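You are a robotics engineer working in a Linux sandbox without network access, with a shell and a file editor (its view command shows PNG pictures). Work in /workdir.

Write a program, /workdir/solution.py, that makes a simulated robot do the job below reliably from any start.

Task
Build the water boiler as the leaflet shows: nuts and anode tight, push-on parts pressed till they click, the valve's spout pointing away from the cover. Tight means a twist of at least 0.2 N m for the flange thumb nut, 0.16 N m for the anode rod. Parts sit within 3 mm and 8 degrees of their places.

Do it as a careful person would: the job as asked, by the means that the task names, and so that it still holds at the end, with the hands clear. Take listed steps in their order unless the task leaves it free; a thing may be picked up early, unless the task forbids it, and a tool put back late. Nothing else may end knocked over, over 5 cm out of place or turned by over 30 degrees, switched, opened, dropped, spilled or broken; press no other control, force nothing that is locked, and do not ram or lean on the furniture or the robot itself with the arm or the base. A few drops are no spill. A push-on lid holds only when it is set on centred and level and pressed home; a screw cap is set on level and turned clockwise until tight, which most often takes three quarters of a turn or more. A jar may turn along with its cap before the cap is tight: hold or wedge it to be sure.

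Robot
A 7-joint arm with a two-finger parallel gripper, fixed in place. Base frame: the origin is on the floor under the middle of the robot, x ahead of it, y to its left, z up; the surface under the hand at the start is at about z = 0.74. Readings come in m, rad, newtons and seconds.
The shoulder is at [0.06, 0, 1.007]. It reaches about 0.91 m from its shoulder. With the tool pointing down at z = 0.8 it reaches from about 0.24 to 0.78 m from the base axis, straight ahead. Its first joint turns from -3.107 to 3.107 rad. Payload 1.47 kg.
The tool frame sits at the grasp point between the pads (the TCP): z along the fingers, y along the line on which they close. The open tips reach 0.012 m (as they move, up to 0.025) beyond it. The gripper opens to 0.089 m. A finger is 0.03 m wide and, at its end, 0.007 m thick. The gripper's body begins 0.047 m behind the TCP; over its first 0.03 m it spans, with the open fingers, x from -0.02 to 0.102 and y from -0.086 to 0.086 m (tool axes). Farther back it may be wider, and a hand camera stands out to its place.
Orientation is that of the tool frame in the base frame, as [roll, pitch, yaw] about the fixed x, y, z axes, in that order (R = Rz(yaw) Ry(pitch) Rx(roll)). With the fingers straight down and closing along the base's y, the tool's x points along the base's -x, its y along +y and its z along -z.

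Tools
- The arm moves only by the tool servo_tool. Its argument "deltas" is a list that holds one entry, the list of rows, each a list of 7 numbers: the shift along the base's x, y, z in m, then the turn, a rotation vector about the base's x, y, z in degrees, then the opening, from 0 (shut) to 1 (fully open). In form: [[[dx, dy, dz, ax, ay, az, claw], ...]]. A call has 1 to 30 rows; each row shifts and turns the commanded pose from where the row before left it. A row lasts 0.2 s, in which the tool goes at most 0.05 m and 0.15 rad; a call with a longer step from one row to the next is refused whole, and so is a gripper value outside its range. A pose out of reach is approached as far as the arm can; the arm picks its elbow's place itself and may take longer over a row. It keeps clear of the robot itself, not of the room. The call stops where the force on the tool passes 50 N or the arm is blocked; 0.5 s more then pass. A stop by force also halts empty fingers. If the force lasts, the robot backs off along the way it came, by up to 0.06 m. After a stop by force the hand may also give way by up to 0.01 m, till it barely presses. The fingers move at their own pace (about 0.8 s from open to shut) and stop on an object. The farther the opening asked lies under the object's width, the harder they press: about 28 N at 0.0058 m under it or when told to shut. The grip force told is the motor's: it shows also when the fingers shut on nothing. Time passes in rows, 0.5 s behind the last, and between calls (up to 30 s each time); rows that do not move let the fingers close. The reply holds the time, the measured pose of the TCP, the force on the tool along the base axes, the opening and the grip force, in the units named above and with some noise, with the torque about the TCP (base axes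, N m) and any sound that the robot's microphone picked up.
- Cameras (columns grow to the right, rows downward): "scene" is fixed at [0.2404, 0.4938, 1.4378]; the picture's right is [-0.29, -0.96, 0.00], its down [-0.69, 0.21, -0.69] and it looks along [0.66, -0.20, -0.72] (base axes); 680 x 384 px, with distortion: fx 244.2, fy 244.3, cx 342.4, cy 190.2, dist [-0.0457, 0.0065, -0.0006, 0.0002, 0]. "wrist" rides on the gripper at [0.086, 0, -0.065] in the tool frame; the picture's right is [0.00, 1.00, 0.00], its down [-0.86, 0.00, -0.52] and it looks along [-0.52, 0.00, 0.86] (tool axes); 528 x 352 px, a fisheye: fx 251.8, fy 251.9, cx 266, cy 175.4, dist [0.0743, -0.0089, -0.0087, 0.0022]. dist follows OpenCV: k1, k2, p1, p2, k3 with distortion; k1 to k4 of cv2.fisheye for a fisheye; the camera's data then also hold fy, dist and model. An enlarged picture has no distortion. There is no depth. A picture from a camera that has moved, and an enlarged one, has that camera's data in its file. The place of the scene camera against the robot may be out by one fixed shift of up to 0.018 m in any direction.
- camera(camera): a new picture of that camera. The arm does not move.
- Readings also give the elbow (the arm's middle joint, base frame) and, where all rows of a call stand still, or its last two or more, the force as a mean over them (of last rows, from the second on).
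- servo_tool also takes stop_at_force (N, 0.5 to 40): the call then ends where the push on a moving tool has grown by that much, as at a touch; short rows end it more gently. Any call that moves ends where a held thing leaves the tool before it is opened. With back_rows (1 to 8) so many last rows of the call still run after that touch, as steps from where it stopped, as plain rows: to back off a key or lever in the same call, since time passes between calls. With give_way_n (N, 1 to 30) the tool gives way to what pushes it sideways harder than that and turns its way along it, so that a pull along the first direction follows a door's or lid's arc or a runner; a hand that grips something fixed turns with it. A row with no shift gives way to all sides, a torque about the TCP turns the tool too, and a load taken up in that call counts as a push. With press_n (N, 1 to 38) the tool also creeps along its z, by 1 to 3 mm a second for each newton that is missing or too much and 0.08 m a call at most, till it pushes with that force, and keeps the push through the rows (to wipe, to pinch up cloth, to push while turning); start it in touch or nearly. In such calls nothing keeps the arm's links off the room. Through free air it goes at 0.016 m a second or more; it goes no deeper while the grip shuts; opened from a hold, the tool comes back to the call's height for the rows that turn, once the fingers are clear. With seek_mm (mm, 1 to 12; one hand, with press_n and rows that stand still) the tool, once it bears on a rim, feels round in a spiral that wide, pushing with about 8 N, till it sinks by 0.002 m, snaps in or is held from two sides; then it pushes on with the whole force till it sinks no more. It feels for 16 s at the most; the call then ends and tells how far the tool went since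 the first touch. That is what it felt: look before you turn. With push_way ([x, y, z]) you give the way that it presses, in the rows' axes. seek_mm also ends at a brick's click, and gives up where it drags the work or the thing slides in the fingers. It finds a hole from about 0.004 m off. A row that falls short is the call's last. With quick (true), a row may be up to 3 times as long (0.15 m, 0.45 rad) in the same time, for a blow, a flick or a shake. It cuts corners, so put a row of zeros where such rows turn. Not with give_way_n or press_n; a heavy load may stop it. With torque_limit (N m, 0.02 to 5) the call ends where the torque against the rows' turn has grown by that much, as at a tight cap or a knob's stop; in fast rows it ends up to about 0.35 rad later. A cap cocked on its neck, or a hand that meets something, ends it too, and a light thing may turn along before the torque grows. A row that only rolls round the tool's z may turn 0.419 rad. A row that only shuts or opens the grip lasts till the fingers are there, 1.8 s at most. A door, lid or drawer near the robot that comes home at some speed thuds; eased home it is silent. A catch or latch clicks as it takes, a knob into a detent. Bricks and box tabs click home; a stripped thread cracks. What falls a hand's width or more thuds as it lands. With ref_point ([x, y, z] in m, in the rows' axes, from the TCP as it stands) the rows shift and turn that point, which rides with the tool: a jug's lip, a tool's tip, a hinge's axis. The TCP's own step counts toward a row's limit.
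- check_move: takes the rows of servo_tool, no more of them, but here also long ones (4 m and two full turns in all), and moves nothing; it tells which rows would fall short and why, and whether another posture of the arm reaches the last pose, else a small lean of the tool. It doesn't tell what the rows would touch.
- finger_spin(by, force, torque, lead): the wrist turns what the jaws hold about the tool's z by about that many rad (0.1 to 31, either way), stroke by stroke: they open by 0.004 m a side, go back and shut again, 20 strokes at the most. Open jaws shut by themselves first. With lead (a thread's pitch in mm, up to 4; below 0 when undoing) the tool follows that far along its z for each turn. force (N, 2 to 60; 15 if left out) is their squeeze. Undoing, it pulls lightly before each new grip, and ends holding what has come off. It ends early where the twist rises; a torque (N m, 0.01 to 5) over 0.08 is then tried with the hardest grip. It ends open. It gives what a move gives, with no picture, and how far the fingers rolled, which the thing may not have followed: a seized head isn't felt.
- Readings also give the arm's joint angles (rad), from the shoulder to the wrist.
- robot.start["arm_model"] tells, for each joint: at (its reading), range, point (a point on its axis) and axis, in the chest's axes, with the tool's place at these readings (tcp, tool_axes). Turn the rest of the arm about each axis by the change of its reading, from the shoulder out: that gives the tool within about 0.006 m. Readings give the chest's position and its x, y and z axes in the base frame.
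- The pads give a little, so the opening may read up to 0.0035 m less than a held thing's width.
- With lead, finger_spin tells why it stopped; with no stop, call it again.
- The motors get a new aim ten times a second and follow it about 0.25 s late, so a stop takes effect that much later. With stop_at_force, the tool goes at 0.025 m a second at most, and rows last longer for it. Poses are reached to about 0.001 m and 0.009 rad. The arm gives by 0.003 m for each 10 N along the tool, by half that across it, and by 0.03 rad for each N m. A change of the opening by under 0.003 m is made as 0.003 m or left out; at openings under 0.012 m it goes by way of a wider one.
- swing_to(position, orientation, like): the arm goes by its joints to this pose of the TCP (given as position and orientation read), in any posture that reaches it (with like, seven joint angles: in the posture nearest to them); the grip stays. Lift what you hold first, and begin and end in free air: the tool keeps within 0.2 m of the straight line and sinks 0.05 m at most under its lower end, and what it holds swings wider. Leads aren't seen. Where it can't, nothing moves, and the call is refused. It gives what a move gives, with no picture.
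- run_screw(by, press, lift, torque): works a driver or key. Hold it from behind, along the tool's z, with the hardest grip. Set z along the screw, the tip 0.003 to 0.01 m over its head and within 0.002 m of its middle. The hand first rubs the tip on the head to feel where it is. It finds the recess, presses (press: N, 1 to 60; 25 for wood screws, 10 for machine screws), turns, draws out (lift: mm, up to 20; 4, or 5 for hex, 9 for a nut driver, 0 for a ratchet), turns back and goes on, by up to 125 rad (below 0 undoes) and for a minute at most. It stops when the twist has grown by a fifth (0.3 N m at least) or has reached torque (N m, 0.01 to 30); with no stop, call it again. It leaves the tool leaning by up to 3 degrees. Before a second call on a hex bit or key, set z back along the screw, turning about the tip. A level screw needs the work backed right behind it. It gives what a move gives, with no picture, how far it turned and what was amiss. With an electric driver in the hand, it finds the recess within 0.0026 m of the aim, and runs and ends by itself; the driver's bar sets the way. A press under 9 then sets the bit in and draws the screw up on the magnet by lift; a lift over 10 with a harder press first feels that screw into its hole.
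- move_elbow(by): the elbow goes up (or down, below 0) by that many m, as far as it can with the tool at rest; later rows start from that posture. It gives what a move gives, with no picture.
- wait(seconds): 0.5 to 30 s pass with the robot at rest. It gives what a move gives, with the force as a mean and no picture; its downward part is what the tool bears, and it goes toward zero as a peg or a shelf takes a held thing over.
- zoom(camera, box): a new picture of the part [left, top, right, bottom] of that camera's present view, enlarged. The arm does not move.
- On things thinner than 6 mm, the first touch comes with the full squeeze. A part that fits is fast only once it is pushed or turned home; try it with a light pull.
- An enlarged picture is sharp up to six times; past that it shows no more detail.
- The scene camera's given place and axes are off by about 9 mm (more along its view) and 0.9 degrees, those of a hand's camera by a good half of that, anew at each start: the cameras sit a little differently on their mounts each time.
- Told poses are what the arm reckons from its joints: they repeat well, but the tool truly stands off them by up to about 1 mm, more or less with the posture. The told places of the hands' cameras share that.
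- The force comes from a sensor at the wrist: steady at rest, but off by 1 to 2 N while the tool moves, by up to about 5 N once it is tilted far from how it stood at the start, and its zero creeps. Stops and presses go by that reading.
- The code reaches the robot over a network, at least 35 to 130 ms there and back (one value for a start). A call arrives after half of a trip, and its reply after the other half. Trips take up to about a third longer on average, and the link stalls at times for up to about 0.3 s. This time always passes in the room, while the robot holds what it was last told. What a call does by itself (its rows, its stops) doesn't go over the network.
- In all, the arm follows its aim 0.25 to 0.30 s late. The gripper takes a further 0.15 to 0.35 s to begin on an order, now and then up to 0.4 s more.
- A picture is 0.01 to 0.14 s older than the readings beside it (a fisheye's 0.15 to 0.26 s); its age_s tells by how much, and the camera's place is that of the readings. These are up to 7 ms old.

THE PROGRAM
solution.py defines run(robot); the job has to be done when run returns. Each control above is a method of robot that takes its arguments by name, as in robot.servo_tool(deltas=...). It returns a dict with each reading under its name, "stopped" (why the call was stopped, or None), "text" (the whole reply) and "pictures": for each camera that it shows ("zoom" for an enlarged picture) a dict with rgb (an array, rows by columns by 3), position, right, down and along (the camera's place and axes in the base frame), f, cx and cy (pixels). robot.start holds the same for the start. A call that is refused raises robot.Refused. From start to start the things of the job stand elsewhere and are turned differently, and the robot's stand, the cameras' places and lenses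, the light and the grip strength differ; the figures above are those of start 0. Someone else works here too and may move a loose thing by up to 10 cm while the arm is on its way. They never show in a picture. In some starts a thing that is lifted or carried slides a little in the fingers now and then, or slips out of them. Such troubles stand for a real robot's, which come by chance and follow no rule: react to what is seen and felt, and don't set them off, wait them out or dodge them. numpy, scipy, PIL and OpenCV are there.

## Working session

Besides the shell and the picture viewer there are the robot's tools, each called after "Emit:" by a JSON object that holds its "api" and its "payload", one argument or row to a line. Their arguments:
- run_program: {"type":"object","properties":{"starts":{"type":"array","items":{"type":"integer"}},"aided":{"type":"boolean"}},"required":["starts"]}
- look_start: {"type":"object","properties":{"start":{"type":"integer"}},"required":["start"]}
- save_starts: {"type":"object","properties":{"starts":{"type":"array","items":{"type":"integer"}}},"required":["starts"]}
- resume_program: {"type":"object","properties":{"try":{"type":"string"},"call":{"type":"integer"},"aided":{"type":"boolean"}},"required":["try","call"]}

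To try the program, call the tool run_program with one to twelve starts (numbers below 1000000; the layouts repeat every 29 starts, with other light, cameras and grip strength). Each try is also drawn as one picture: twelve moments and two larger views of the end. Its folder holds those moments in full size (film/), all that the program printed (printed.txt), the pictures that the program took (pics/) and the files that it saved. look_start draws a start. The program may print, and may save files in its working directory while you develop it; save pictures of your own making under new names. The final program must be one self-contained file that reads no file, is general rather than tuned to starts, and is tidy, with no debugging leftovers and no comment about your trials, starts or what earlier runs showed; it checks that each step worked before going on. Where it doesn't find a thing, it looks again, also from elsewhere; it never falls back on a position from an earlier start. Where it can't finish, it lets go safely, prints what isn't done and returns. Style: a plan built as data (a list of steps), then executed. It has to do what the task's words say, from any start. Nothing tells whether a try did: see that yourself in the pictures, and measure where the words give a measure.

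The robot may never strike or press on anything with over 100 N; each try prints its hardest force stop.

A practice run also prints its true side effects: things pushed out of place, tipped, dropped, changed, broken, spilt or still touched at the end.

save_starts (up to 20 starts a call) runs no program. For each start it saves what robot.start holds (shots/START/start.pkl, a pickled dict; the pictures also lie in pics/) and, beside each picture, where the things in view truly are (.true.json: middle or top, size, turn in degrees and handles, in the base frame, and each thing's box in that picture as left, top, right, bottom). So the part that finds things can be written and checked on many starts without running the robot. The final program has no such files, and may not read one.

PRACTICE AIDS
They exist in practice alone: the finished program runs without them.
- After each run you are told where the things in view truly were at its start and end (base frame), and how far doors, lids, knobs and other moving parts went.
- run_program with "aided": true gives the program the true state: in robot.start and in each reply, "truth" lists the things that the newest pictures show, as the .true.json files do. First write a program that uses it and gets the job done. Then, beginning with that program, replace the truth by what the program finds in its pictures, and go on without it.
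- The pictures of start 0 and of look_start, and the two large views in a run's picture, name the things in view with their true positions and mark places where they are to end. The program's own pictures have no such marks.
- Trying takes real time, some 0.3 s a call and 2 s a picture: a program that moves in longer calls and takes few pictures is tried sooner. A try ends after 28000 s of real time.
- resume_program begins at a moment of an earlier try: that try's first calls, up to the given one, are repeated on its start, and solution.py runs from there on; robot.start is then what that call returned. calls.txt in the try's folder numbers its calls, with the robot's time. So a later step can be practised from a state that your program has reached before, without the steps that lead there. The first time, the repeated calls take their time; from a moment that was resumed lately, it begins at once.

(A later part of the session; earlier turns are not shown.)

```bash
cd /workdir && cat src/30_fit.py src/40_arm.py
```

```text
# ---------------------------------------------------------------- pictures and shape fitting

class Picture:
    """An enlarged (pinhole) picture of the wrist camera, with the hand as it stood."""

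    def __init__(self, data, told_mount, mount, width, tint=(0, 0, 0)):
        self.rgb = np.asarray(data["rgb"], np.uint8)
        self.f, self.centre = data["f"], np.array([data["cx"], data["cy"]])
        self.tool = camera_pose(data) @ inverse(told_mount)
        self.width, self.tint = width, np.float32(tint)
        self.smooth = np.log(cv2.GaussianBlur(np.float32(self.rgb), (0, 0), 0.7) + 25)
        self.remount(mount)

    def remount(self, mount):
        self.camera = self.tool @ mount
        self.eye = self.camera[:3, 3]

    def project(self, points):
        p = (np.asarray(points) - self.eye) @ self.camera[:3, :3]
        return p[..., :2] / np.maximum(p[..., 2:], 1e-3) * self.f + self.centre

    def rays(self, pixels):
        flat = (np.asarray(pixels, float) - self.centre) / self.f
        return unit(np.concatenate([flat, np.ones_like(flat[..., :1])], -1) @ self.camera[:3, :3].T)

    def on_plane(self, pixels, z):
        rays = self.rays(pixels)
        return self.eye + rays * ((z - self.eye[2]) / np.minimum(rays[..., 2:], -1e-3))

    def holds(self, pixels, margin=2):
        size = np.array(self.rgb.shape[1::-1])
        return ((pixels > margin) & (pixels < size - 1 - margin)).all(-1)

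    @property
    def tones(self):
        """Each pixel's brightness, yellowness and redness; the last two count from the table's tint."""
        red, green, blue = cv2.split(np.log(cv2.GaussianBlur(np.float32(self.rgb), (0, 0), 0.8) + 12))
        return np.dstack([green, green - blue, red - green]) - self.tint

    def likeness(self):
        """For each colour, a half-size picture of how like it the pixels are, from 0 to 255."""
        tones, odds = self.tones[::2, ::2].copy(), {}
        for colour, numbers in COLOURS.items():
            spread = np.zeros((3, 3))
            spread[np.tril_indices(3)] = numbers[3:]
            off = cv2.transform(tones, np.linalg.inv(spread) @ np.c_[np.eye(3), -np.array(numbers[:3])])
            odds[colour] = (1 + np.einsum("ijk,ijk->ij", off, off) / 6) ** -2.25 / np.float32(np.linalg.det(spread) ** 0.5)
        best = functools.reduce(np.maximum, odds.values())
        dark_spot = cv2.morphologyEx(tones[..., 0], cv2.MORPH_BLACKHAT, cv2.getStructuringElement(cv2.MORPH_ELLIPSE, (13, 13)))
        odds["hole"] = np.maximum(odds["hole"], best * np.clip(2.5 * dark_spot - 0.5, 0, 1))
        odds["brass"] = np.maximum(odds["brass"], 0.4 * odds["white"])  # glare bleaches brass
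        return {colour: np.uint8(255 * odd / best) for colour, odd in odds.items()}

    def pixel_size(self, point):
        return max((point - self.eye) @ self.camera[:3, 2], 0.03) / self.f

    def sees(self, points, others=()):
        """Which points lie in the picture and are hidden neither by the hand nor by the others."""
        far, rays = norm(points - self.eye), unit(points - self.eye)
        seen = self.holds(self.project(points))
        for shape, pose in [(hand_at(self.width).shape, self.tool), *others]:
            seen[seen] = shape.cast(pose, self.eye, rays[seen])[0] > far[seen]
        return seen


def colour_match(pictures, shape, pose, others=()):
    """How well the pictures show the shape's colours where it is in view, from 0 to 1."""
    values = {}
    for picture in pictures:
        pixels = picture.project(apply(pose, shape.skin))
        pixels = np.random.default_rng(0).uniform(pixels.min(0), pixels.max(0), (900, 2))
        rays = picture.rays(pixels)
        far, which = shape.cast(pose, picture.eye, rays)
        seen = which >= 0
        seen[seen] = picture.sees(picture.eye + rays[seen] * far[seen, None], others)
        for k, (column, row) in zip(which[seen], np.rint(pixels[seen] / 2).astype(int)):
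            colour = shape.solids[k].colour
            values.setdefault(colour, []).append(picture.likeness[colour][row, column] / 255)
    groups = [group for colour, group in values.items() if colour != "hole"]
    return np.average([np.mean(g) for g in groups], weights=[len(g) ** 0.5 for g in groups]) if groups else 0.0


def trust_from(share, colour):
    """How sure a find is, from the share of its borders that is borne out and from its colour match."""
    return share * np.sqrt(min(1, colour / 0.6))


def camera_pose(data):
    axes = np.column_stack([data["right"], data["down"], data["along"]])
    return pose_of(data["position"], Rotation.from_matrix(axes).as_matrix())


def sample(image, pixels):
    pixels = np.asarray(pixels, np.float32)
    return cv2.remap(image, pixels[..., 0], pixels[..., 1], cv2.INTER_LINEAR, borderMode=cv2.BORDER_REPLICATE)


class Outline:
    """The visible edges of a posed shape in one picture, and the contrast found across them."""

    STEP = 0.5

    def __init__(self, picture, shape, pose, span, others=(), count=500):
        self.gap = max(3 * picture.pixel_size(apply(pose, shape.middle)), shape.reach / 60)
        edges = shape.edges(pose, picture.eye, self.gap)
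        self.index = np.flatnonzero(picture.sees(edges[:, :3] + 0.12 * MM * edges[:, 6:], [(shape, pose), *others]))
        self.index = self.index[::len(self.index) // count + 1]
        edges = edges[self.index]
        self.points, self.pixels = edges[:, :3], picture.project(edges[:, :3])
        along = unit(picture.project(edges[:, :3] + 0.1 * MM * edges[:, 3:6]) - self.pixels)
        self.across = along[:, ::-1] * [1, -1]
        self.offsets = np.arange(-span, span + self.STEP / 2, self.STEP)
        self.contrast = np.zeros((len(edges), len(self.offsets)))
        self.border = np.zeros(len(edges), bool)
        local = (self.points - picture.eye) @ picture.camera[:3, :3]
        slope = np.c_[self.across, -(self.across * local[:, :2]).sum(1) / local[:, 2]] * picture.f / local[:, 2:]
        self.slope = slope @ picture.camera[:3, :3].T
        if not len(edges):
            return
        steps = np.r_[self.offsets[0] - self.STEP, self.offsets, self.offsets[-1] + self.STEP]
        line = self.pixels[:, None] + steps[:, None] * self.across[:, None]
        profile = sum(sample(picture.smooth, line + k * along[:, None]) for k in (-1.3, 0, 1.3)) / 3
        self.contrast = norm(profile[:, 2:] - profile[:, :-2]) * picture.holds(line[:, 1:-1], 1)
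        colours = np.array([s.colour for s in shape.solids] + ["table"])
        sides = [colours[shape.cast(pose, picture.eye, picture.rays(self.pixels + k * self.across))[1]] for k in (-1.5, 1.5)]
        self.border = sides[0] != sides[1]
        self.weight = np.where(self.border, 1.0, 0.3)

    def motion(self, frame):
        """Pixels that each edge moves across itself per shift along and turn about the frame's axes."""
        return np.c_[self.slope @ frame[:3, :3], np.cross(self.points - frame[:3, 3], self.slope) @ frame[:3, :3]]

    def strength(self):
        return self.contrast ** 2 / (self.contrast ** 2 + 0.06 ** 2)

    def nearest(self, spread):
        """Offset and strength of the best edge near each point."""
        c = self.contrast
        peak = (c[:, 1:-1] >= c[:, :-2]) & (c[:, 1:-1] > c[:, 2:])
        worth = peak * np.sqrt(c[:, 1:-1]) * np.exp(-0.5 * (self.offsets[1:-1] / spread) ** 2)
        rows, best = np.arange(len(c)), worth.argmax(1) + 1
        before, top, after = c[rows, best - 1], c[rows, best], c[rows, best + 1]
        fine = np.clip(0.5 * (after - before) / np.maximum(2 * top - before - after, 1e-6), -0.5, 0.5)
        return self.offsets[best] + fine * self.STEP, self.strength()[rows, best] * (worth.max(1) > 0)


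def moved(pose, frame, step):
    """The pose after a shift along and a turn about the axes of frame."""
    return frame @ shift(*step[:3]) @ turn(*step[3:]) @ inverse(frame) @ pose


def fit_shape(pictures, shape, pose, play, axes=None, others=(), pivot=None):
    """Moves a pose till the shape's edges lie on the edges in the pictures.

    play holds how far the pose may be out: three shifts in mm and three turns in degrees, along and
    about axes. Returns the pose and the share of the shape's borders that the pictures bear out.
    """
    play = np.array(play, float) * np.repeat([MM, DEG], 3)
    pivot = shape.middle if pivot is None else pivot
    chance = np.random.default_rng(0)
    total = np.zeros(6)

    def outlines(span):
        frame = pose_of(apply(pose, pivot), None if axes is None else axes[:3, :3])
        found = [Outline(p, shape, pose, span, others) for p in pictures]
        return frame, [o for o in found if len(o.points) > 3]

    frame, found = outlines(1)
    if not found:
        return pose, 0.0
    blur = max(np.sqrt(np.mean((o.motion(frame) * play) ** 2, 0).sum()) for o in found)
    share = 1.0
    while blur * share > 1.0:
        frame, found = outlines(min(np.ceil(2.2 * blur * share), 60))
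        steps = chance.uniform(-1.6, 1.6, (700, 6)) * play * share
        steps[0] = 0
        worth = -0.004 * (((total + steps) / (play + 1e-9)) ** 2).sum(1) * sum(o.weight.sum() for o in found)
        for o in found:
            wide = max(1.0, 0.22 * blur * share) / o.STEP
            strength = ndimage.maximum_filter1d(np.sqrt(o.strength() * np.minimum(o.contrast / 0.2, 1)), int(wide) | 1, 1)
            strength = ndimage.gaussian_filter1d(strength, wide / 2, 1, mode="constant")
            columns = np.clip((steps @ o.motion(frame).T - o.offsets[0]) / o.STEP + 0.5, 0, len(o.offsets) - 1).astype(int)
            worth += strength[np.arange(len(o.points)), columns] @ o.weight
        step = steps[worth.argmax()]
        pose, total, share = moved(pose, frame, step), total + step, share * 0.5
    for spread in (2.5, 1.8, 1.3, 1.0):
        frame, found = outlines(5)
        normal, pull = np.eye(6), -total / (play + 1e-12)
        for o in found:
            offset, strength = o.nearest(spread)
            weight = o.weight * strength / (1 + (offset / spread) ** 2) ** 2
            motion = o.motion(frame) * play
            normal += motion.T @ (motion * weight[:, None])
            pull += motion.T @ (offset * weight)
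        step = np.linalg.solve(normal, pull) * play
        pose, total = moved(pose, frame, step), total + step
    borne = [((np.abs(o.nearest(1.0)[0]) < 1.5) * o.nearest(1.0)[1])[o.border] for o in outlines(4)[1]]
    borne = np.concatenate([np.zeros(3), *borne])
    return pose, float(borne.mean())


def fit_mount(pictures, shape, pose, told_mount):
    """The camera's true place on the hand, and the shape's pose, from pictures taken all round it."""
    play = np.r_[[8 * MM] * 3, [DEG] * 3, 20 * MM, 20 * MM, 3 * MM, 0.05 * DEG, 0.05 * DEG, 5 * DEG]
    first, guess = pose, np.zeros(12)

    def unpack(values):
        step = values * play
        return moved(told_mount, told_mount, step[:6]), moved(first, first, step[6:])

    def misses(values, sightings):
        mount, pose = unpack(values)
        for picture in pictures:
            picture.remount(mount)
        return np.concatenate([values, *[trust * (picture.project(apply(pose, points)) - pixels).ravel()
                                         for picture, points, pixels, trust in sightings]])

    for slack in (1.4, 0.35, 0.07):
        sightings = []
        for picture in pictures:
            seen, trust = fit_shape([picture], shape, pose, slack * np.array([8, 8, 6, 0.7, 0.7, 1.5]))
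            outline = Outline(picture, shape, seen, 1, count=40)
            sightings.append((picture, apply(inverse(seen), outline.points), outline.pixels, trust ** 2))
        guess = least_squares(misses, guess, loss="soft_l1", args=(sightings,)).x
        misses(guess, sightings)
        mount, pose = unpack(guess)
    return mount, pose, np.median([sighting[3] for sighting in sightings]) ** 0.5


# ---------------------------------------------------------------- the arm

FULL_OPENING = 0.0887
MAST = np.array([-0.11, 0.17])
WRIST = np.array([0, 0, -0.247])
STILL = np.zeros(6)
GIVE = np.array([0.2, 0.2, 0.45]) * MM   # how far the arm yields to a newton


def hand_down(yaw, lean=0.0):
    """The tool pointing down with its camera toward yaw; lean swings the fingers to the camera's side."""
    return turn(z=yaw) @ turn(x=np.pi) @ turn(y=lean)


class Kinematics:
    """The arm's joints, kept with the elbow up and with little twist in the upper arm and forearm."""

    TWIST = np.array([0, 0, 1, 0, 0.25, 0, 0])

    def __init__(self, start):
        model, chest = start["arm_model"], np.array(start["chest position"])
        self.reading, self.limits = np.array(model["at"]), np.array(model["range"])
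        self.points, self.axes = np.array(model["point"]) + chest, unit(model["axis"])
        self.tool = pose_of(np.array(model["tcp"]) + chest, Rotation.from_matrix(np.array(model["tool_axes"]).T).as_matrix())
        self.shoulder = self.points[0]
        self.limits[3, 1] += 0.08   # the elbow needs less to spare where it folds

    def forward(self, joints):
        """The tool's pose, and a point and the axis of each joint."""
        turns = Rotation.from_rotvec(self.axes * (joints - self.reading)[:, None]).as_matrix()
        rotation, offset, points, axes = np.eye(3), np.zeros(3), np.empty((7, 3)), np.empty((7, 3))
        for k in range(7):
            points[k], axes[k] = rotation @ self.points[k] + offset, rotation @ self.axes[k]
            rotation = rotation @ turns[k]
            offset = points[k] - rotation @ self.points[k]
        return pose_of(offset, rotation) @ self.tool, points, axes

    def solve(self, pose, spare=0.12):
        """Joint angles that reach the pose with so many radians to spare, or None."""
        behind = apply(pose, WRIST) - self.shoulder
        if not 0.1 + spare / 3 < norm(behind) < 0.74:
            return None
        joints = np.array([heading(behind), 0.1, 0, 1.5, 0, 1.3, 0])
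        joints[6] = heading(self.forward(joints)[0][:3, :3].T @ pose[:3, 0])
        for _ in range(25):
            reached, points, axes = self.forward(joints)
            miss = np.r_[pose[:3, 3] - reached[:3, 3], 0.3 * turn_between(reached, pose)]
            if norm(miss) < 2e-4:
                break
            left, gains, right = np.linalg.svd(np.vstack([np.cross(axes, reached[:3, 3] - points).T, 0.3 * axes.T]))
            step, idle = right[:6].T @ (left.T @ miss * gains / (gains ** 2 + 1e-4)), right[6]
            step -= 0.6 * idle * (idle @ (self.TWIST * (joints + step))) / (idle @ (self.TWIST * idle) + 0.02)
            joints += step * min(1, 0.5 / np.abs(step).max())
        else:
            return None
        joints[6] = wrap(joints[6])
        room = np.r_[joints - self.limits[:, 0], self.limits[:, 1] - joints, joints[3] - 0.47, joints[5] + 1.32,
                     3 * (norm(points[3, :2] - MAST) - 0.07)]
        return joints if room.min() > spare else None

    def forearm(self, joints):
        """Points on the wrist's housing and the forearm, but for those by the shoulder, which the robot minds itself."""
        _, points, axes = self.forward(joints)
        back = axes[4] * np.sign(axes[4] @ (points[3] - points[4]))
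        ways = (0.045 * axes[5], -0.045 * axes[5], *np.outer(np.arange(5), 0.06 * back))
        skin = np.vstack([ball(points[4] + way, 0.05) for way in ways])
        return skin[norm(skin[:, :2] - self.shoulder[:2]) > 0.11]


class Arm:
    """The robot's controls, with a record of where the tool is and where it is aimed."""

    def __init__(self, robot):
        self.robot, self.kinematics = robot, Kinematics(robot.start)
        self.lens = robot.start["pictures"]["wrist"]
        self.heard, self.tint, self.free_force = "", np.zeros(3), np.zeros(3)
        self.note(robot.start)
        self.aim, self.doubt = self.pose, 1.0
        self.opening = min(self.width, FULL_OPENING)
        self.told_mount = self.mount = inverse(self.pose) @ camera_pose(self.lens)

    def note(self, reply):
        self.reply, self.stopped = reply, reply["stopped"]
        self.pose = pose_of(reply["position"], Rotation.from_euler("xyz", reply["orientation"]).as_matrix())
        self.joints, self.width = np.array(reply["joint angles"]), reply["gripper_width"]
        self.force, self.torque = np.array(reply["force"]), np.array(reply["wrist_torque"])
        self.heard += reply["text"]

    def call(self, control, **arguments):
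        try:
            self.note(getattr(self.robot, control)(**arguments))
        except self.robot.Refused as refusal:
            raise Trouble(f"{control} was refused ({refusal})") from refusal

    def lose_aim(self):
        """After a touch the robot has set its own aim; take the reading till free moves tell better."""
        self.aim, self.doubt = self.pose, 4.0

    def rows(self, rows, **options):
        claw = float(np.clip(self.opening / FULL_OPENING, 0, 1))
        self.call("servo_tool", deltas=[[[*map(float, row), claw] for row in rows]], **options)

    def move(self, *poses, step=0.025, rest=1, free=True, **options):
        """Moves the tool straight through the poses; returns False if it did not get there."""
        rows, goal = [], poses[-1]
        for last, pose in zip([self.aim, *poses], poses):
            way, rotation = pose[:3, 3] - last[:3, 3], turn_between(last, pose)
            count = int(max(1, np.ceil(norm(way) / step), np.ceil(norm(rotation) / 0.14)))
            rows += [np.r_[way, rotation / DEG] / count] * count
        rows += [STILL] * rest
        for first in range(0, len(rows), 30):
            gripped = self.reply["finger_force"] > 1.5
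            self.rows(rows[first:first + 30], **options)
            if self.stopped or gripped and self.reply["finger_force"] < 0.8:
                break
        if self.stopped or norm(self.pose[:3, 3] - goal[:3, 3]) > 4 * MM or norm(turn_between(self.pose, goal)) > 3 * DEG:
            self.lose_aim()
            return False
        self.aim = goal
        if free and self.doubt:
            share = self.doubt / (self.doubt + 1)
            self.aim = pose_of(goal[:3, 3] + share * (self.pose[:3, 3] - goal[:3, 3]),
                               (turn(*share * turn_between(goal, self.pose)) @ goal)[:3, :3])
            self.doubt = share
        return True

    def nudge(self, way):
        """Shifts the aim of a tool that bears on something."""
        self.rows([np.r_[way, 0, 0, 0], STILL, STILL])

    def weigh(self):
        """Comes to rest in free air and takes the force there as the zero for what follows."""
        self.rows([STILL, STILL])
        self.free_force = self.force

    @property
    def push(self):
        return self.force - self.free_force

    def relax(self):
        """Gives way till the tool hardly pushes on anything."""
        for _ in range(5):
            if norm(self.push * [1, 1, 0.5]) > 3:
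                self.nudge(self.push * GIVE)
        self.lose_aim()

    def swing(self, goal, joints):
        """Goes by the joints to the goal; returns False if that was refused or stopped."""
        angles = Rotation.from_matrix(goal[:3, :3]).as_euler("xyz")
        try:
            self.call("swing_to", position=goal[:3, 3].tolist(), orientation=angles.tolist(), like=joints.tolist())
        except Trouble:
            return False
        self.aim, self.doubt = goal, 0.0
        if self.stopped or norm(self.pose[:3, 3] - goal[:3, 3]) > 3 * MM:
            self.lose_aim()
        return not self.stopped

    def fingers(self, opening):
        self.opening = float(np.clip(opening, 0, FULL_OPENING))
        self.rows([STILL])

    def look(self, points):
        """An enlarged picture of the wrist camera that holds these points."""
        local = apply(inverse(self.pose @ self.mount), points)
        local[:, 2] = np.maximum(local[:, 2], 0.01)
        lens = self.lens
        matrix = np.array([[lens["f"], 0, lens["cx"]], [0, lens["fy"], lens["cy"]], [0, 0, 1]])
        pixels = cv2.fisheye.projectPoints(local[None], np.zeros(3), np.zeros(3), matrix, np.array(lens["dist"], float))[0][0]
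        size = np.array(lens["rgb"].shape[1::-1])
        half = np.minimum(np.maximum(np.ptp(pixels, axis=0) / 2, 45), size / 2)
        centre = np.clip((pixels.min(0) + pixels.max(0)) / 2, half, size - half)
        return self.enlarge([*(centre - half), *(centre + half)])

    def enlarge(self, box):
        reply = self.robot.zoom(camera="wrist", box=[float(side) for side in box])
        self.heard += reply["text"]
        return Picture(reply["pictures"]["zoom"], self.told_mount, self.mount, self.width, self.tint)


def ball(centre, radius, ways=unit([w for w in itertools.product((-1, 0, 1), repeat=3) if any(w)])):
    """Points that stand for a ball."""
    return centre + radius * ways
```

```bash
cd /workdir && cat src/60_find.py src/62_study.py
```

```text
# ---------------------------------------------------------------- finding things

CELL, GRID_CORNER, GRID = 2 * MM, np.array([-0.6, -1.1]), np.array([950, 1150])


def cell_of(points):
    return np.clip(np.rint((points[..., :2] - GRID_CORNER) / CELL), 0, GRID - 1).astype(int)


def place_of(cells):
    return GRID_CORNER + CELL * np.asarray(cells)


def cells_inside(corners):
    return cv2.fillConvexPoly(np.zeros(GRID, np.uint8), np.int32(np.rint((corners - GRID_CORNER) / CELL))[:, ::-1].copy(), 1)


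def distance_to_zero(cells):
    return cv2.distanceTransform(np.uint8(cells), cv2.DIST_L2, 5) * CELL


class TopView:
    """The table as seen from straight above, put together from several pictures."""

    def __init__(self, pictures):
        self.pictures = pictures
        self.unexplained = [np.full(p.likeness["table"].shape, 255, np.uint8) for p in pictures]
        for picture, mask in zip(pictures, self.unexplained):
            self.blank(picture, mask, hand_at(picture.width).shape, picture.tool)

    @staticmethod
    def blank(picture, mask, shape, pose):
        for skin in shape.skins:
            points = apply(pose, skin)
            points = points[(points - picture.eye) @ picture.camera[:3, 2] > 0.02]
            if len(points):
                cv2.fillConvexPoly(mask, cv2.convexHull(np.int32(np.rint(picture.project(points) / 2))), 0)

    def explain(self, shape, pose):
        """Leaves the pixels of a known thing out of all later searches."""
        for picture, mask in zip(self.pictures, self.unexplained):
            self.blank(picture, mask, shape, pose)

    def layer(self, colour, z):
        """How like a colour the level plane at height z looks, by cells along x and y."""
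        sums = np.zeros((*GRID, 2), np.float32)
        for picture, mask in zip(self.pictures, self.unexplained):
            rows, columns = picture.rgb.shape[:2]
            corners = picture.on_plane([(0, 0), (columns, 0), (0, rows), (columns, rows)], z)[:, :2]
            cells = cell_of(corners)
            low, size = cells.min(0), np.ptp(cells, axis=0)
            if size.min() > 0:
                plane = np.column_stack([(0, CELL, 0), (CELL, 0, 0), np.r_[place_of(low), z] - picture.eye])
                lens = np.array([[picture.f, 0, picture.centre[0]], [0, picture.f, picture.centre[1]], [0, 0, 2]])
                sums[low[0]:low[0] + size[0], low[1]:low[1] + size[1]] += cv2.warpPerspective(
                    np.dstack([picture.likeness[colour] & mask, mask]), lens @ picture.camera[:3, :3].T @ plane,
                    (int(size[1]), int(size[0])), flags=cv2.INTER_LINEAR | cv2.WARP_INVERSE_MAP)
        return sums[..., 0] / np.maximum(sums[..., 1], 255)

    def guesses(self, thing, rest, area, count):
        """The likeliest poses in the area of a thing that lies in some way, each with its score."""
        patches, anchor, yaws = pattern(thing.shape, rest)
        size = thing.shape.reach / CELL
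        stride = max(1, int(size / 20))
        layers = [self.layer(patch.colour, TABLE_Z + patch.height) for patch in patches]
        likely = (cv2.blur(layers[0], (2 * stride + 1,) * 2) * area)[::stride, ::stride]
        cells = np.argwhere(likely > 0.2)
        cells = cells[np.argsort(-likely[tuple(cells.T)])[:30000]] * stride
        index = cells @ [GRID[1], 1]

        def score(index, yaw, every):
            product = 1.0
            for layer, patch in zip(layers, patches):
                steps = np.rint(patch.probes[::every] @ turn(z=yaw)[:2, :2].T / CELL).astype(int) @ [GRID[1], 1]
                shown = layer.take(index[:, None] + steps, mode="clip") @ patch.signs[::every] * every
                product = product * np.maximum(0.95 * shown + 0.05, 0.02) ** patch.weight
            return product

        scores = np.zeros((len(cells), len(yaws)))
        for k, yaw in enumerate(yaws):
            best = np.argsort(-score(index, yaw, 6))[:10000 // len(yaws)]
            scores[best, k] = score(index[best], yaw, 1)
        if thing.kind == "leaflet":
            scores *= np.abs(wrap(yaws - heading(place_of(cells).T)[:, None])) < 40 * DEG
        found = []
        while len(found) < count and scores.size and scores.max() > 0.12:
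            best, k = np.unravel_index(scores.argmax(), scores.shape)
            found.append((scores[best, k], standing_at(*place_of(cells[best]), yaw=yaws[k]) @ anchor))
            near = norm(cells - cells[best]) < max(0.6 * size, 8)
            scores[np.ix_(near, np.abs(wrap(yaws - yaws[k])) < 2)] = 0
        return found


@dataclass
class Patch:
    """An area of one colour. Probes with a sign below zero lie just outside it, where the colour should end."""
    colour: str
    height: float
    probes: np.ndarray
    signs: np.ndarray
    weight: float


@functools.lru_cache(maxsize=None)
def pattern(shape, rest):
    """A lying thing from above: its patches, its pose at them, and the turns that are worth trying."""
    pose = resting(shape, rest)
    axis, step = np.linspace(*(1.15 * shape.reach + 10 * MM) * np.array([-1, 1]), 121, retstep=True)
    flat = np.stack(np.meshgrid(axis, axis, indexing="ij"), -1).reshape(-1, 2)
    heights, which = shape.from_above(pose, flat)
    colours = np.array([s.colour for s in shape.solids] + [""])[which]
    bands = np.rint((heights - np.median(heights[which >= 0])) / 0.04)

    def depth(mask):
        return ndimage.distance_transform_edt(mask.reshape(121, 121)).ravel() * step

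    def telling(mask):
        return np.sqrt(mask.sum()) * (0.1 if colours[mask][0] == "wood" else 1)

    masks = [(colours == c) & (bands == b) for c, b in sorted(set(zip(colours, bands))) if c]
    masks = [mask for mask in masks if mask.sum() * step ** 2 > 30 * MM ** 2 and heights[mask].mean() < 0.14]
    masks.sort(key=telling, reverse=True)
    deepest = flat[depth(masks[0]) > 0.8 * depth(masks[0]).max()]
    centre = deepest[norm(deepest - deepest.mean(0)).argmin()]
    chance, patches = np.random.default_rng(0), []
    for mask in masks:
        colour, weight = colours[mask][0], telling(mask) / sum(map(telling, masks))
        round_it = (depth(~mask) > 2 * MM) & (depth(~mask) < 6 * MM + 0.1 * shape.reach) & (colours != colour) & (colour != "table")
        probes = np.vstack([chance.choice(flat[m], 60) for m in (mask, round_it) if m.any()]) - centre
        patches.append(Patch(colour, heights[mask].mean(), probes, np.repeat([1, -0.8], 60)[:len(probes)] / 60, weight))
    turned = rest[0] % 180 or shape is SHAPES["valve"] or any(isinstance(s, Block) for s in shape.solids)
    yaws = np.linspace(0, 2 * np.pi, int(np.clip(shape.reach / MM, 20, 72)) if turned else 1, endpoint=False)
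    return patches, shift(*-centre) @ pose, yaws


def table_tint(pictures):
    """The yellowness and redness of the commonest warm colour in the pictures."""
    tones = np.concatenate([p.tones[::4, ::4, 1:].reshape(-1, 2) for p in pictures])
    counts, bins, _ = np.histogram2d(*tones.T, 100, [[-0.2, 0.8]] * 2, weights=np.clip(tones.sum(1), 0, 1) ** 3)
    peak = np.unravel_index(ndimage.gaussian_filter(counts, 1.5).argmax(), counts.shape)
    return np.float32([0, *(bins[list(peak)] + 0.005)])


def table_outline(view):
    """The corners of the table top."""
    bare = np.uint8(cv2.blur(view.layer("table", TABLE_Z), (5, 5)) > 0.6)
    bare = cv2.morphologyEx(bare, cv2.MORPH_OPEN, np.ones((15, 15), np.uint8))
    _, labels, stats, _ = cv2.connectedComponentsWithStats(cv2.dilate(bare, np.ones((31, 31), np.uint8)))
    if len(stats) < 2:
        raise Trouble("the table was not seen")
    cells = np.argwhere((labels == 1 + stats[1:, cv2.CC_STAT_AREA].argmax()) & (bare > 0))
    return place_of(cv2.boxPoints(cv2.minAreaRect(np.int32(cells))))


def lying_frame(pose):
    """Level axes, with x along the heading of the pose's axis."""
    return turn(z=heading(pose[:3, 2]))


def measure(pictures, thing, pose, others, slack):
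    """Fits a thing at rest, which may be slack mm from the pose; returns its pose and how sure that is."""
    shape = thing.shape
    skin = apply(pose, shape.skin[::len(shape.skin) // 60 + 1])
    others = [(s, p) for s, p in others if norm(apply(p, s.middle) - skin.mean(0)) < s.reach + shape.reach + 0.12]
    shown = sorted(((p.sees(skin, others).mean(), k) for k, p in enumerate(pictures)), reverse=True)
    pictures = [pictures[k] for share, k in shown[:3] if share > max(0.15, 0.6 * shown[0][0])]
    if not pictures:
        return pose, 0.0
    lies, swing = abs(pose[2, 2]) < 0.95, min(slack * MM / shape.reach / DEG, 12)
    swing *= lies or thing.kind != "valve"   # the spout's edges are easily mistaken for those of its shadow
    rise = 3 if thing.kind == "element" else 1.5 if lies and thing.kind in ("anode", "thermostat") else 0.7
    pose, share = fit_shape(pictures, shape, pose, (slack, slack, rise, 0, 3 * lies, swing), lying_frame(pose), others)
    return pose, trust_from(share, colour_match(pictures, shape, pose, others))


# ---------------------------------------------------------------- things that have tumbled

PALETTE = list(COLOURS)
WAYS = np.array([np.sqrt(1 - z * z) * level(2.39996 * k) + z * UP for k, z in enumerate(np.linspace(-0.996, 0.996, 250))])


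@functools.lru_cache(maxsize=None)
def aspects(shape):
    """For each of the ways: points spread over what is seen of a shape from there, their colours, and the area seen."""
    axis, step = np.linspace(-1.1 * shape.reach, 1.1 * shape.reach, 60, retstep=True)
    screen, points, colours, areas = np.array(list(itertools.product(axis, axis, [0]))), [], [], []
    for way in WAYS:
        eye = shape.middle + (0.15 + 2 * shape.reach) * way
        rays = unit(shape.middle + apply(turn(*swing_onto(UP, way)), screen) - eye)
        far, which = shape.cast(np.eye(4), eye, rays)
        hits = np.flatnonzero(which >= 0)
        picked = hits[np.linspace(0, len(hits) - 1, 160).astype(int)]
        points.append(eye + rays[picked] * far[picked, None])
        colours.append([PALETTE.index(shape.solids[k].colour) for k in which[picked]])
        areas.append(len(hits) * step ** 2)
    return np.array(points), np.array(colours), np.array(areas)


class Surprise:
    """For each colour, how much likelier it makes the pixels of a picture than the known things do."""

    def __init__(self, picture, known, area):
        likeness, size = picture.likeness, picture.likeness["table"].shape
        self.picture, self.rays = picture, picture.rays(2 * np.moveaxis(np.indices(size)[::-1], 0, -1))
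        self.far = (TABLE_Z - picture.eye[2]) / np.minimum(self.rays[..., 2], -1e-3)
        cells = cell_of(picture.eye + self.rays * self.far[..., None])
        colours = np.where(area[cells[..., 0], cells[..., 1]], "table", "anything")
        for shape, pose in [(hand_at(picture.width).shape, picture.tool), *known]:
            far, which = (values.reshape(size) for values in shape.cast(pose, picture.eye, self.rays.reshape(-1, 3)))
            painted = "anything" if shape is SHAPES["leaflet"] else np.array([s.colour for s in shape.solids])[which]
            colours, self.far = np.where(far < self.far, painted, colours), np.minimum(far, self.far)
        expected = np.max([cv2.dilate(np.uint8(colours == colour), np.ones((5, 5), np.uint8)) * likeness.get(colour, 255)
                           for colour in np.unique(colours)], axis=0)
        self.gains = np.log((np.float32([likeness[colour] for colour in PALETTE]) + 50) / (np.float32(expected) + 30))
        self.gains[:, ~np.isin(colours, PALETTE)] = 0

    def gain(self, shape, rotations, origins):
        """How much likelier the picture is with the shape at each of many poses."""
        points, colours, areas = aspects(shape)
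        eyes = np.einsum("kij,ki->kj", rotations, self.picture.eye - origins) - shape.middle
        ways = (eyes @ WAYS.T).argmax(1)
        points = points[ways] @ rotations.transpose(0, 2, 1) + origins[:, None]
        pixels = self.picture.project(points)
        seen = self.picture.holds(pixels)
        columns, rows = np.moveaxis(np.rint(pixels / 2).astype(int) * seen[..., None], -1, 0)
        seen &= norm(points - self.picture.eye) < self.far[rows, columns] + 2 * MM
        return (self.gains[colours[ways], rows, columns] * seen).mean(1) * areas[ways] / areas.mean()

    def spots(self, shape):
        """Points round which much of a shape's colours shows, each with the share of it that does."""
        _, colours, areas = aspects(shape)
        pixel = 2 * np.median(self.far) / self.picture.f
        window, shown = (int(2 * shape.reach / pixel) | 1,) * 2, 0.0
        for colour, count in zip(*np.unique(colours, return_counts=True)):
            fresh = cv2.morphologyEx(np.float32(self.gains[colour] > 1), cv2.MORPH_OPEN, np.ones((3, 3), np.uint8))
            amount = cv2.boxFilter(fresh, -1, window, normalize=False, borderType=cv2.BORDER_CONSTANT) * pixel ** 2 / areas.mean()
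            shown = shown + np.sqrt(np.clip(amount * colours.size / count, 0, 1)) * count / colours.size
        shown = cv2.GaussianBlur(shown ** 2, (0, 0), window[0] / 6)
        peaks = np.argwhere((shown > 0.15) & (shown == ndimage.maximum_filter(shown, window)))
        return [(shown[row, column], self.picture.eye + self.rays[row, column] * (self.far[row, column] - shape.reach / 2))
                for row, column in peaks]


def hunt(surprises, shape, centre, relief):
    """Lets many random poses climb toward what the pictures show; returns the best few that differ."""
    chance, skin = np.random.default_rng(0), (shape.skin - shape.middle)[::len(shape.skin) // 150 + 1]

    def judge(rotations, middles):
        points = skin @ rotations.transpose(0, 2, 1) + middles[:, None]
        middles[:, 2] += np.maximum(TABLE_Z - points[..., 2].min(1), -np.maximum(relief.room(points, 4).min(1) - 2 * MM, 0))
        return sum(s.gain(shape, rotations, middles - rotations @ shape.middle) for s in surprises)

    rotations = Rotation.random(800, 0).as_matrix()
    middles = centre + chance.normal(0, 0.01 + 0.15 * shape.reach, (800, 3))
    worth = judge(rotations, middles)
    for count, size in zip(np.geomspace(300, 40, 60).astype(int), np.geomspace(0.3, 0.02, 60)):
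        kept = np.argsort(-worth)[:count]
        rotations, middles, worth = rotations[kept], middles[kept], worth[kept]
        steps = chance.normal(0, size, (count, 6)) * (chance.random((count, 6)) < 0.6)
        turned, shifted = rotations @ Rotation.from_rotvec(steps[:, :3] * [1.5, 1.5, 4]).as_matrix(), middles + 0.7 * shape.reach * steps[:, 3:]
        new_worth = judge(turned, shifted)
        better = new_worth > worth
        rotations[better], middles[better], worth[better] = turned[better], shifted[better], new_worth[better]
    poses = []
    for k in np.argsort(-worth):
        if all(angle_between(rotations[k][:, 2], pose[:3, 2]) > 25 * DEG for pose in poses):
            poses.append(pose_of(middles[k] - rotations[k] @ shape.middle, rotations[k]))
    return poses[:3]


def end_over_end(shape, pose):
    return pose @ turn_about(shape.middle * UP, (np.pi, 0, 0))


def plumbed(shape, pose):
    """The pose with its axis made vertical if it nearly is."""
    swing = swing_onto(pose[:3, 2], np.copysign(UP, pose[2, 2]))
    return turn_about(apply(pose, shape.middle), swing) @ pose if norm(swing) < 5 * DEG else pose


def appraise(surprises, shape, pose, others):
    """How well pictures from several sides bear a pose out: a worth to rank poses by, and a trust."""
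    pictures, worth, borne, borders = [s.picture for s in surprises], 0.0, 0.0, 0.0
    for surprise, picture in zip(surprises, pictures):
        seen = fit_shape([picture], shape, pose, (0.5, 0.5, 0.5, 0.5, 0.5, 0.5), others=others)[0]
        outline = Outline(picture, shape, seen, 4, others, 5000)
        girth = 2 * np.sqrt(np.pi * aspects(shape)[2].mean()) / outline.gap
        offset, strength = outline.nearest(1.0)
        support = (np.abs(offset) < 1.5) * strength
        worth += (support - 0.4).sum() / girth + 0.5 * surprise.gain(shape, seen[None, :3, :3], seen[None, :3, 3])[0]
        borne, borders = borne + support[outline.border].sum(), borders + max(outline.border.sum(), 0.3 * girth)
    return worth / len(pictures), trust_from(borne / borders, colour_match(pictures, shape, pose, others))


def find_pose(surprises, shape, seeds, others, relief):
    """The pose of a shape that may lie in any way near the first of some likely poses, and the trust in it."""
    pictures, found = [s.picture for s in surprises], hunt(surprises, shape, apply(seeds[0], shape.middle), relief)
    swing = min(3 * MM / shape.reach / DEG, 7)
    guesses = [*seeds, *found, *(end_over_end(shape, pose) for pose in (seeds[0], *found[:2]))]
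    poses = [plumbed(shape, fit_shape(pictures, shape, pose, (2.5, 2.5, 3, swing, swing, 3), pose, others)[0]) for pose in guesses]
    verdicts = [appraise(surprises, shape, pose, others) for pose in poses]
    return poses[verdicts.index(max(verdicts))], max(verdicts)[1]


def fit_held(picture, shape, expected, others, area):
    """The pose of a shape between the fingers, where it may have slid or swung about the pads."""
    axes, closing = turn(z=heading(picture.tool[:3, 1]) - np.pi / 2), picture.tool[:3, 1]
    pads = UP * apply(inverse(expected) @ picture.tool, 0.018 * UP)
    pivot, twist = apply(expected, pads), 0.5 if shape is SHAPES["valve"] else 3
    nod = 3 if any(shape is SHAPES[kind] for kind in PEGS) else 0.3
    seen, share = fit_shape([picture], shape, expected, (2, 1, 2.5, 0.5, nod, twist), axes, others, pads)
    if share < 0.7:
        surprise, swings = Surprise(picture, others, area), np.arange(-90, 91, 6) * DEG
        slides = [shift(*apply(axes, (x * MM, 0, z * MM))) for x in range(-6, 7, 3) for z in range(-9, 4, 3)]
        poses = np.array([[slide @ turn_about(pivot, swing * closing) @ expected for slide in slides] for swing in swings])
        gains = np.array([surprise.gain(shape, row[:, :3, :3], row[:, :3, 3]) for row in poses])
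        guesses = [poses[k, gains[k].argmax()] for k in np.argsort(-gains.max(1))[:5:2]]
        guesses += [turn_about(pivot, swing * DEG * closing) @ expected for swing in (0, -15, 15, -30, 30)]
        fits = [seen] + [fit_shape([picture], shape, guess, (3, 1, 4, 0.5, 6, twist), axes, others, pads)[0] for guess in guesses]
        seen = max(fits, key=lambda fit: appraise([surprise], shape, fit, others)[0] - 0.15 * (fit is not fits[0])
                   - 0.2 * min(norm(turn_between(expected, fit)), 0.5))
    if shape.reach < 0.035:   # one picture tells distance poorly, so small parts are taken to slide downward only
        ray, ahead = apply(seen, pads) - picture.eye, axes[:3, 0]
        seen = shift(*ray * ((pivot - apply(seen, pads)) @ ahead) / max(ray @ ahead, 0.03)) @ seen
    return seen


def spout_turn(picture, pose):
    """By how much the spout of an upright valve, seen from above, stands off the x axis of a pose."""
    probes = np.array(list(itertools.product(np.arange(20, 29), np.arange(-8, 8.1, 0.5), [31.5]))) * MM
    signs, yaws = np.where(np.abs(probes[:, 1]) < 4.4 * MM, 1, -1), np.arange(-180, 180, 0.5) * DEG
    pixels = picture.project([apply(pose @ turn(z=yaw), probes) for yaw in yaws])
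    shown = ndimage.gaussian_filter1d(sample(np.float32(picture.likeness["brass"]), pixels / 2) @ signs, 4, mode="wrap")
    return yaws[shown.argmax()]
```

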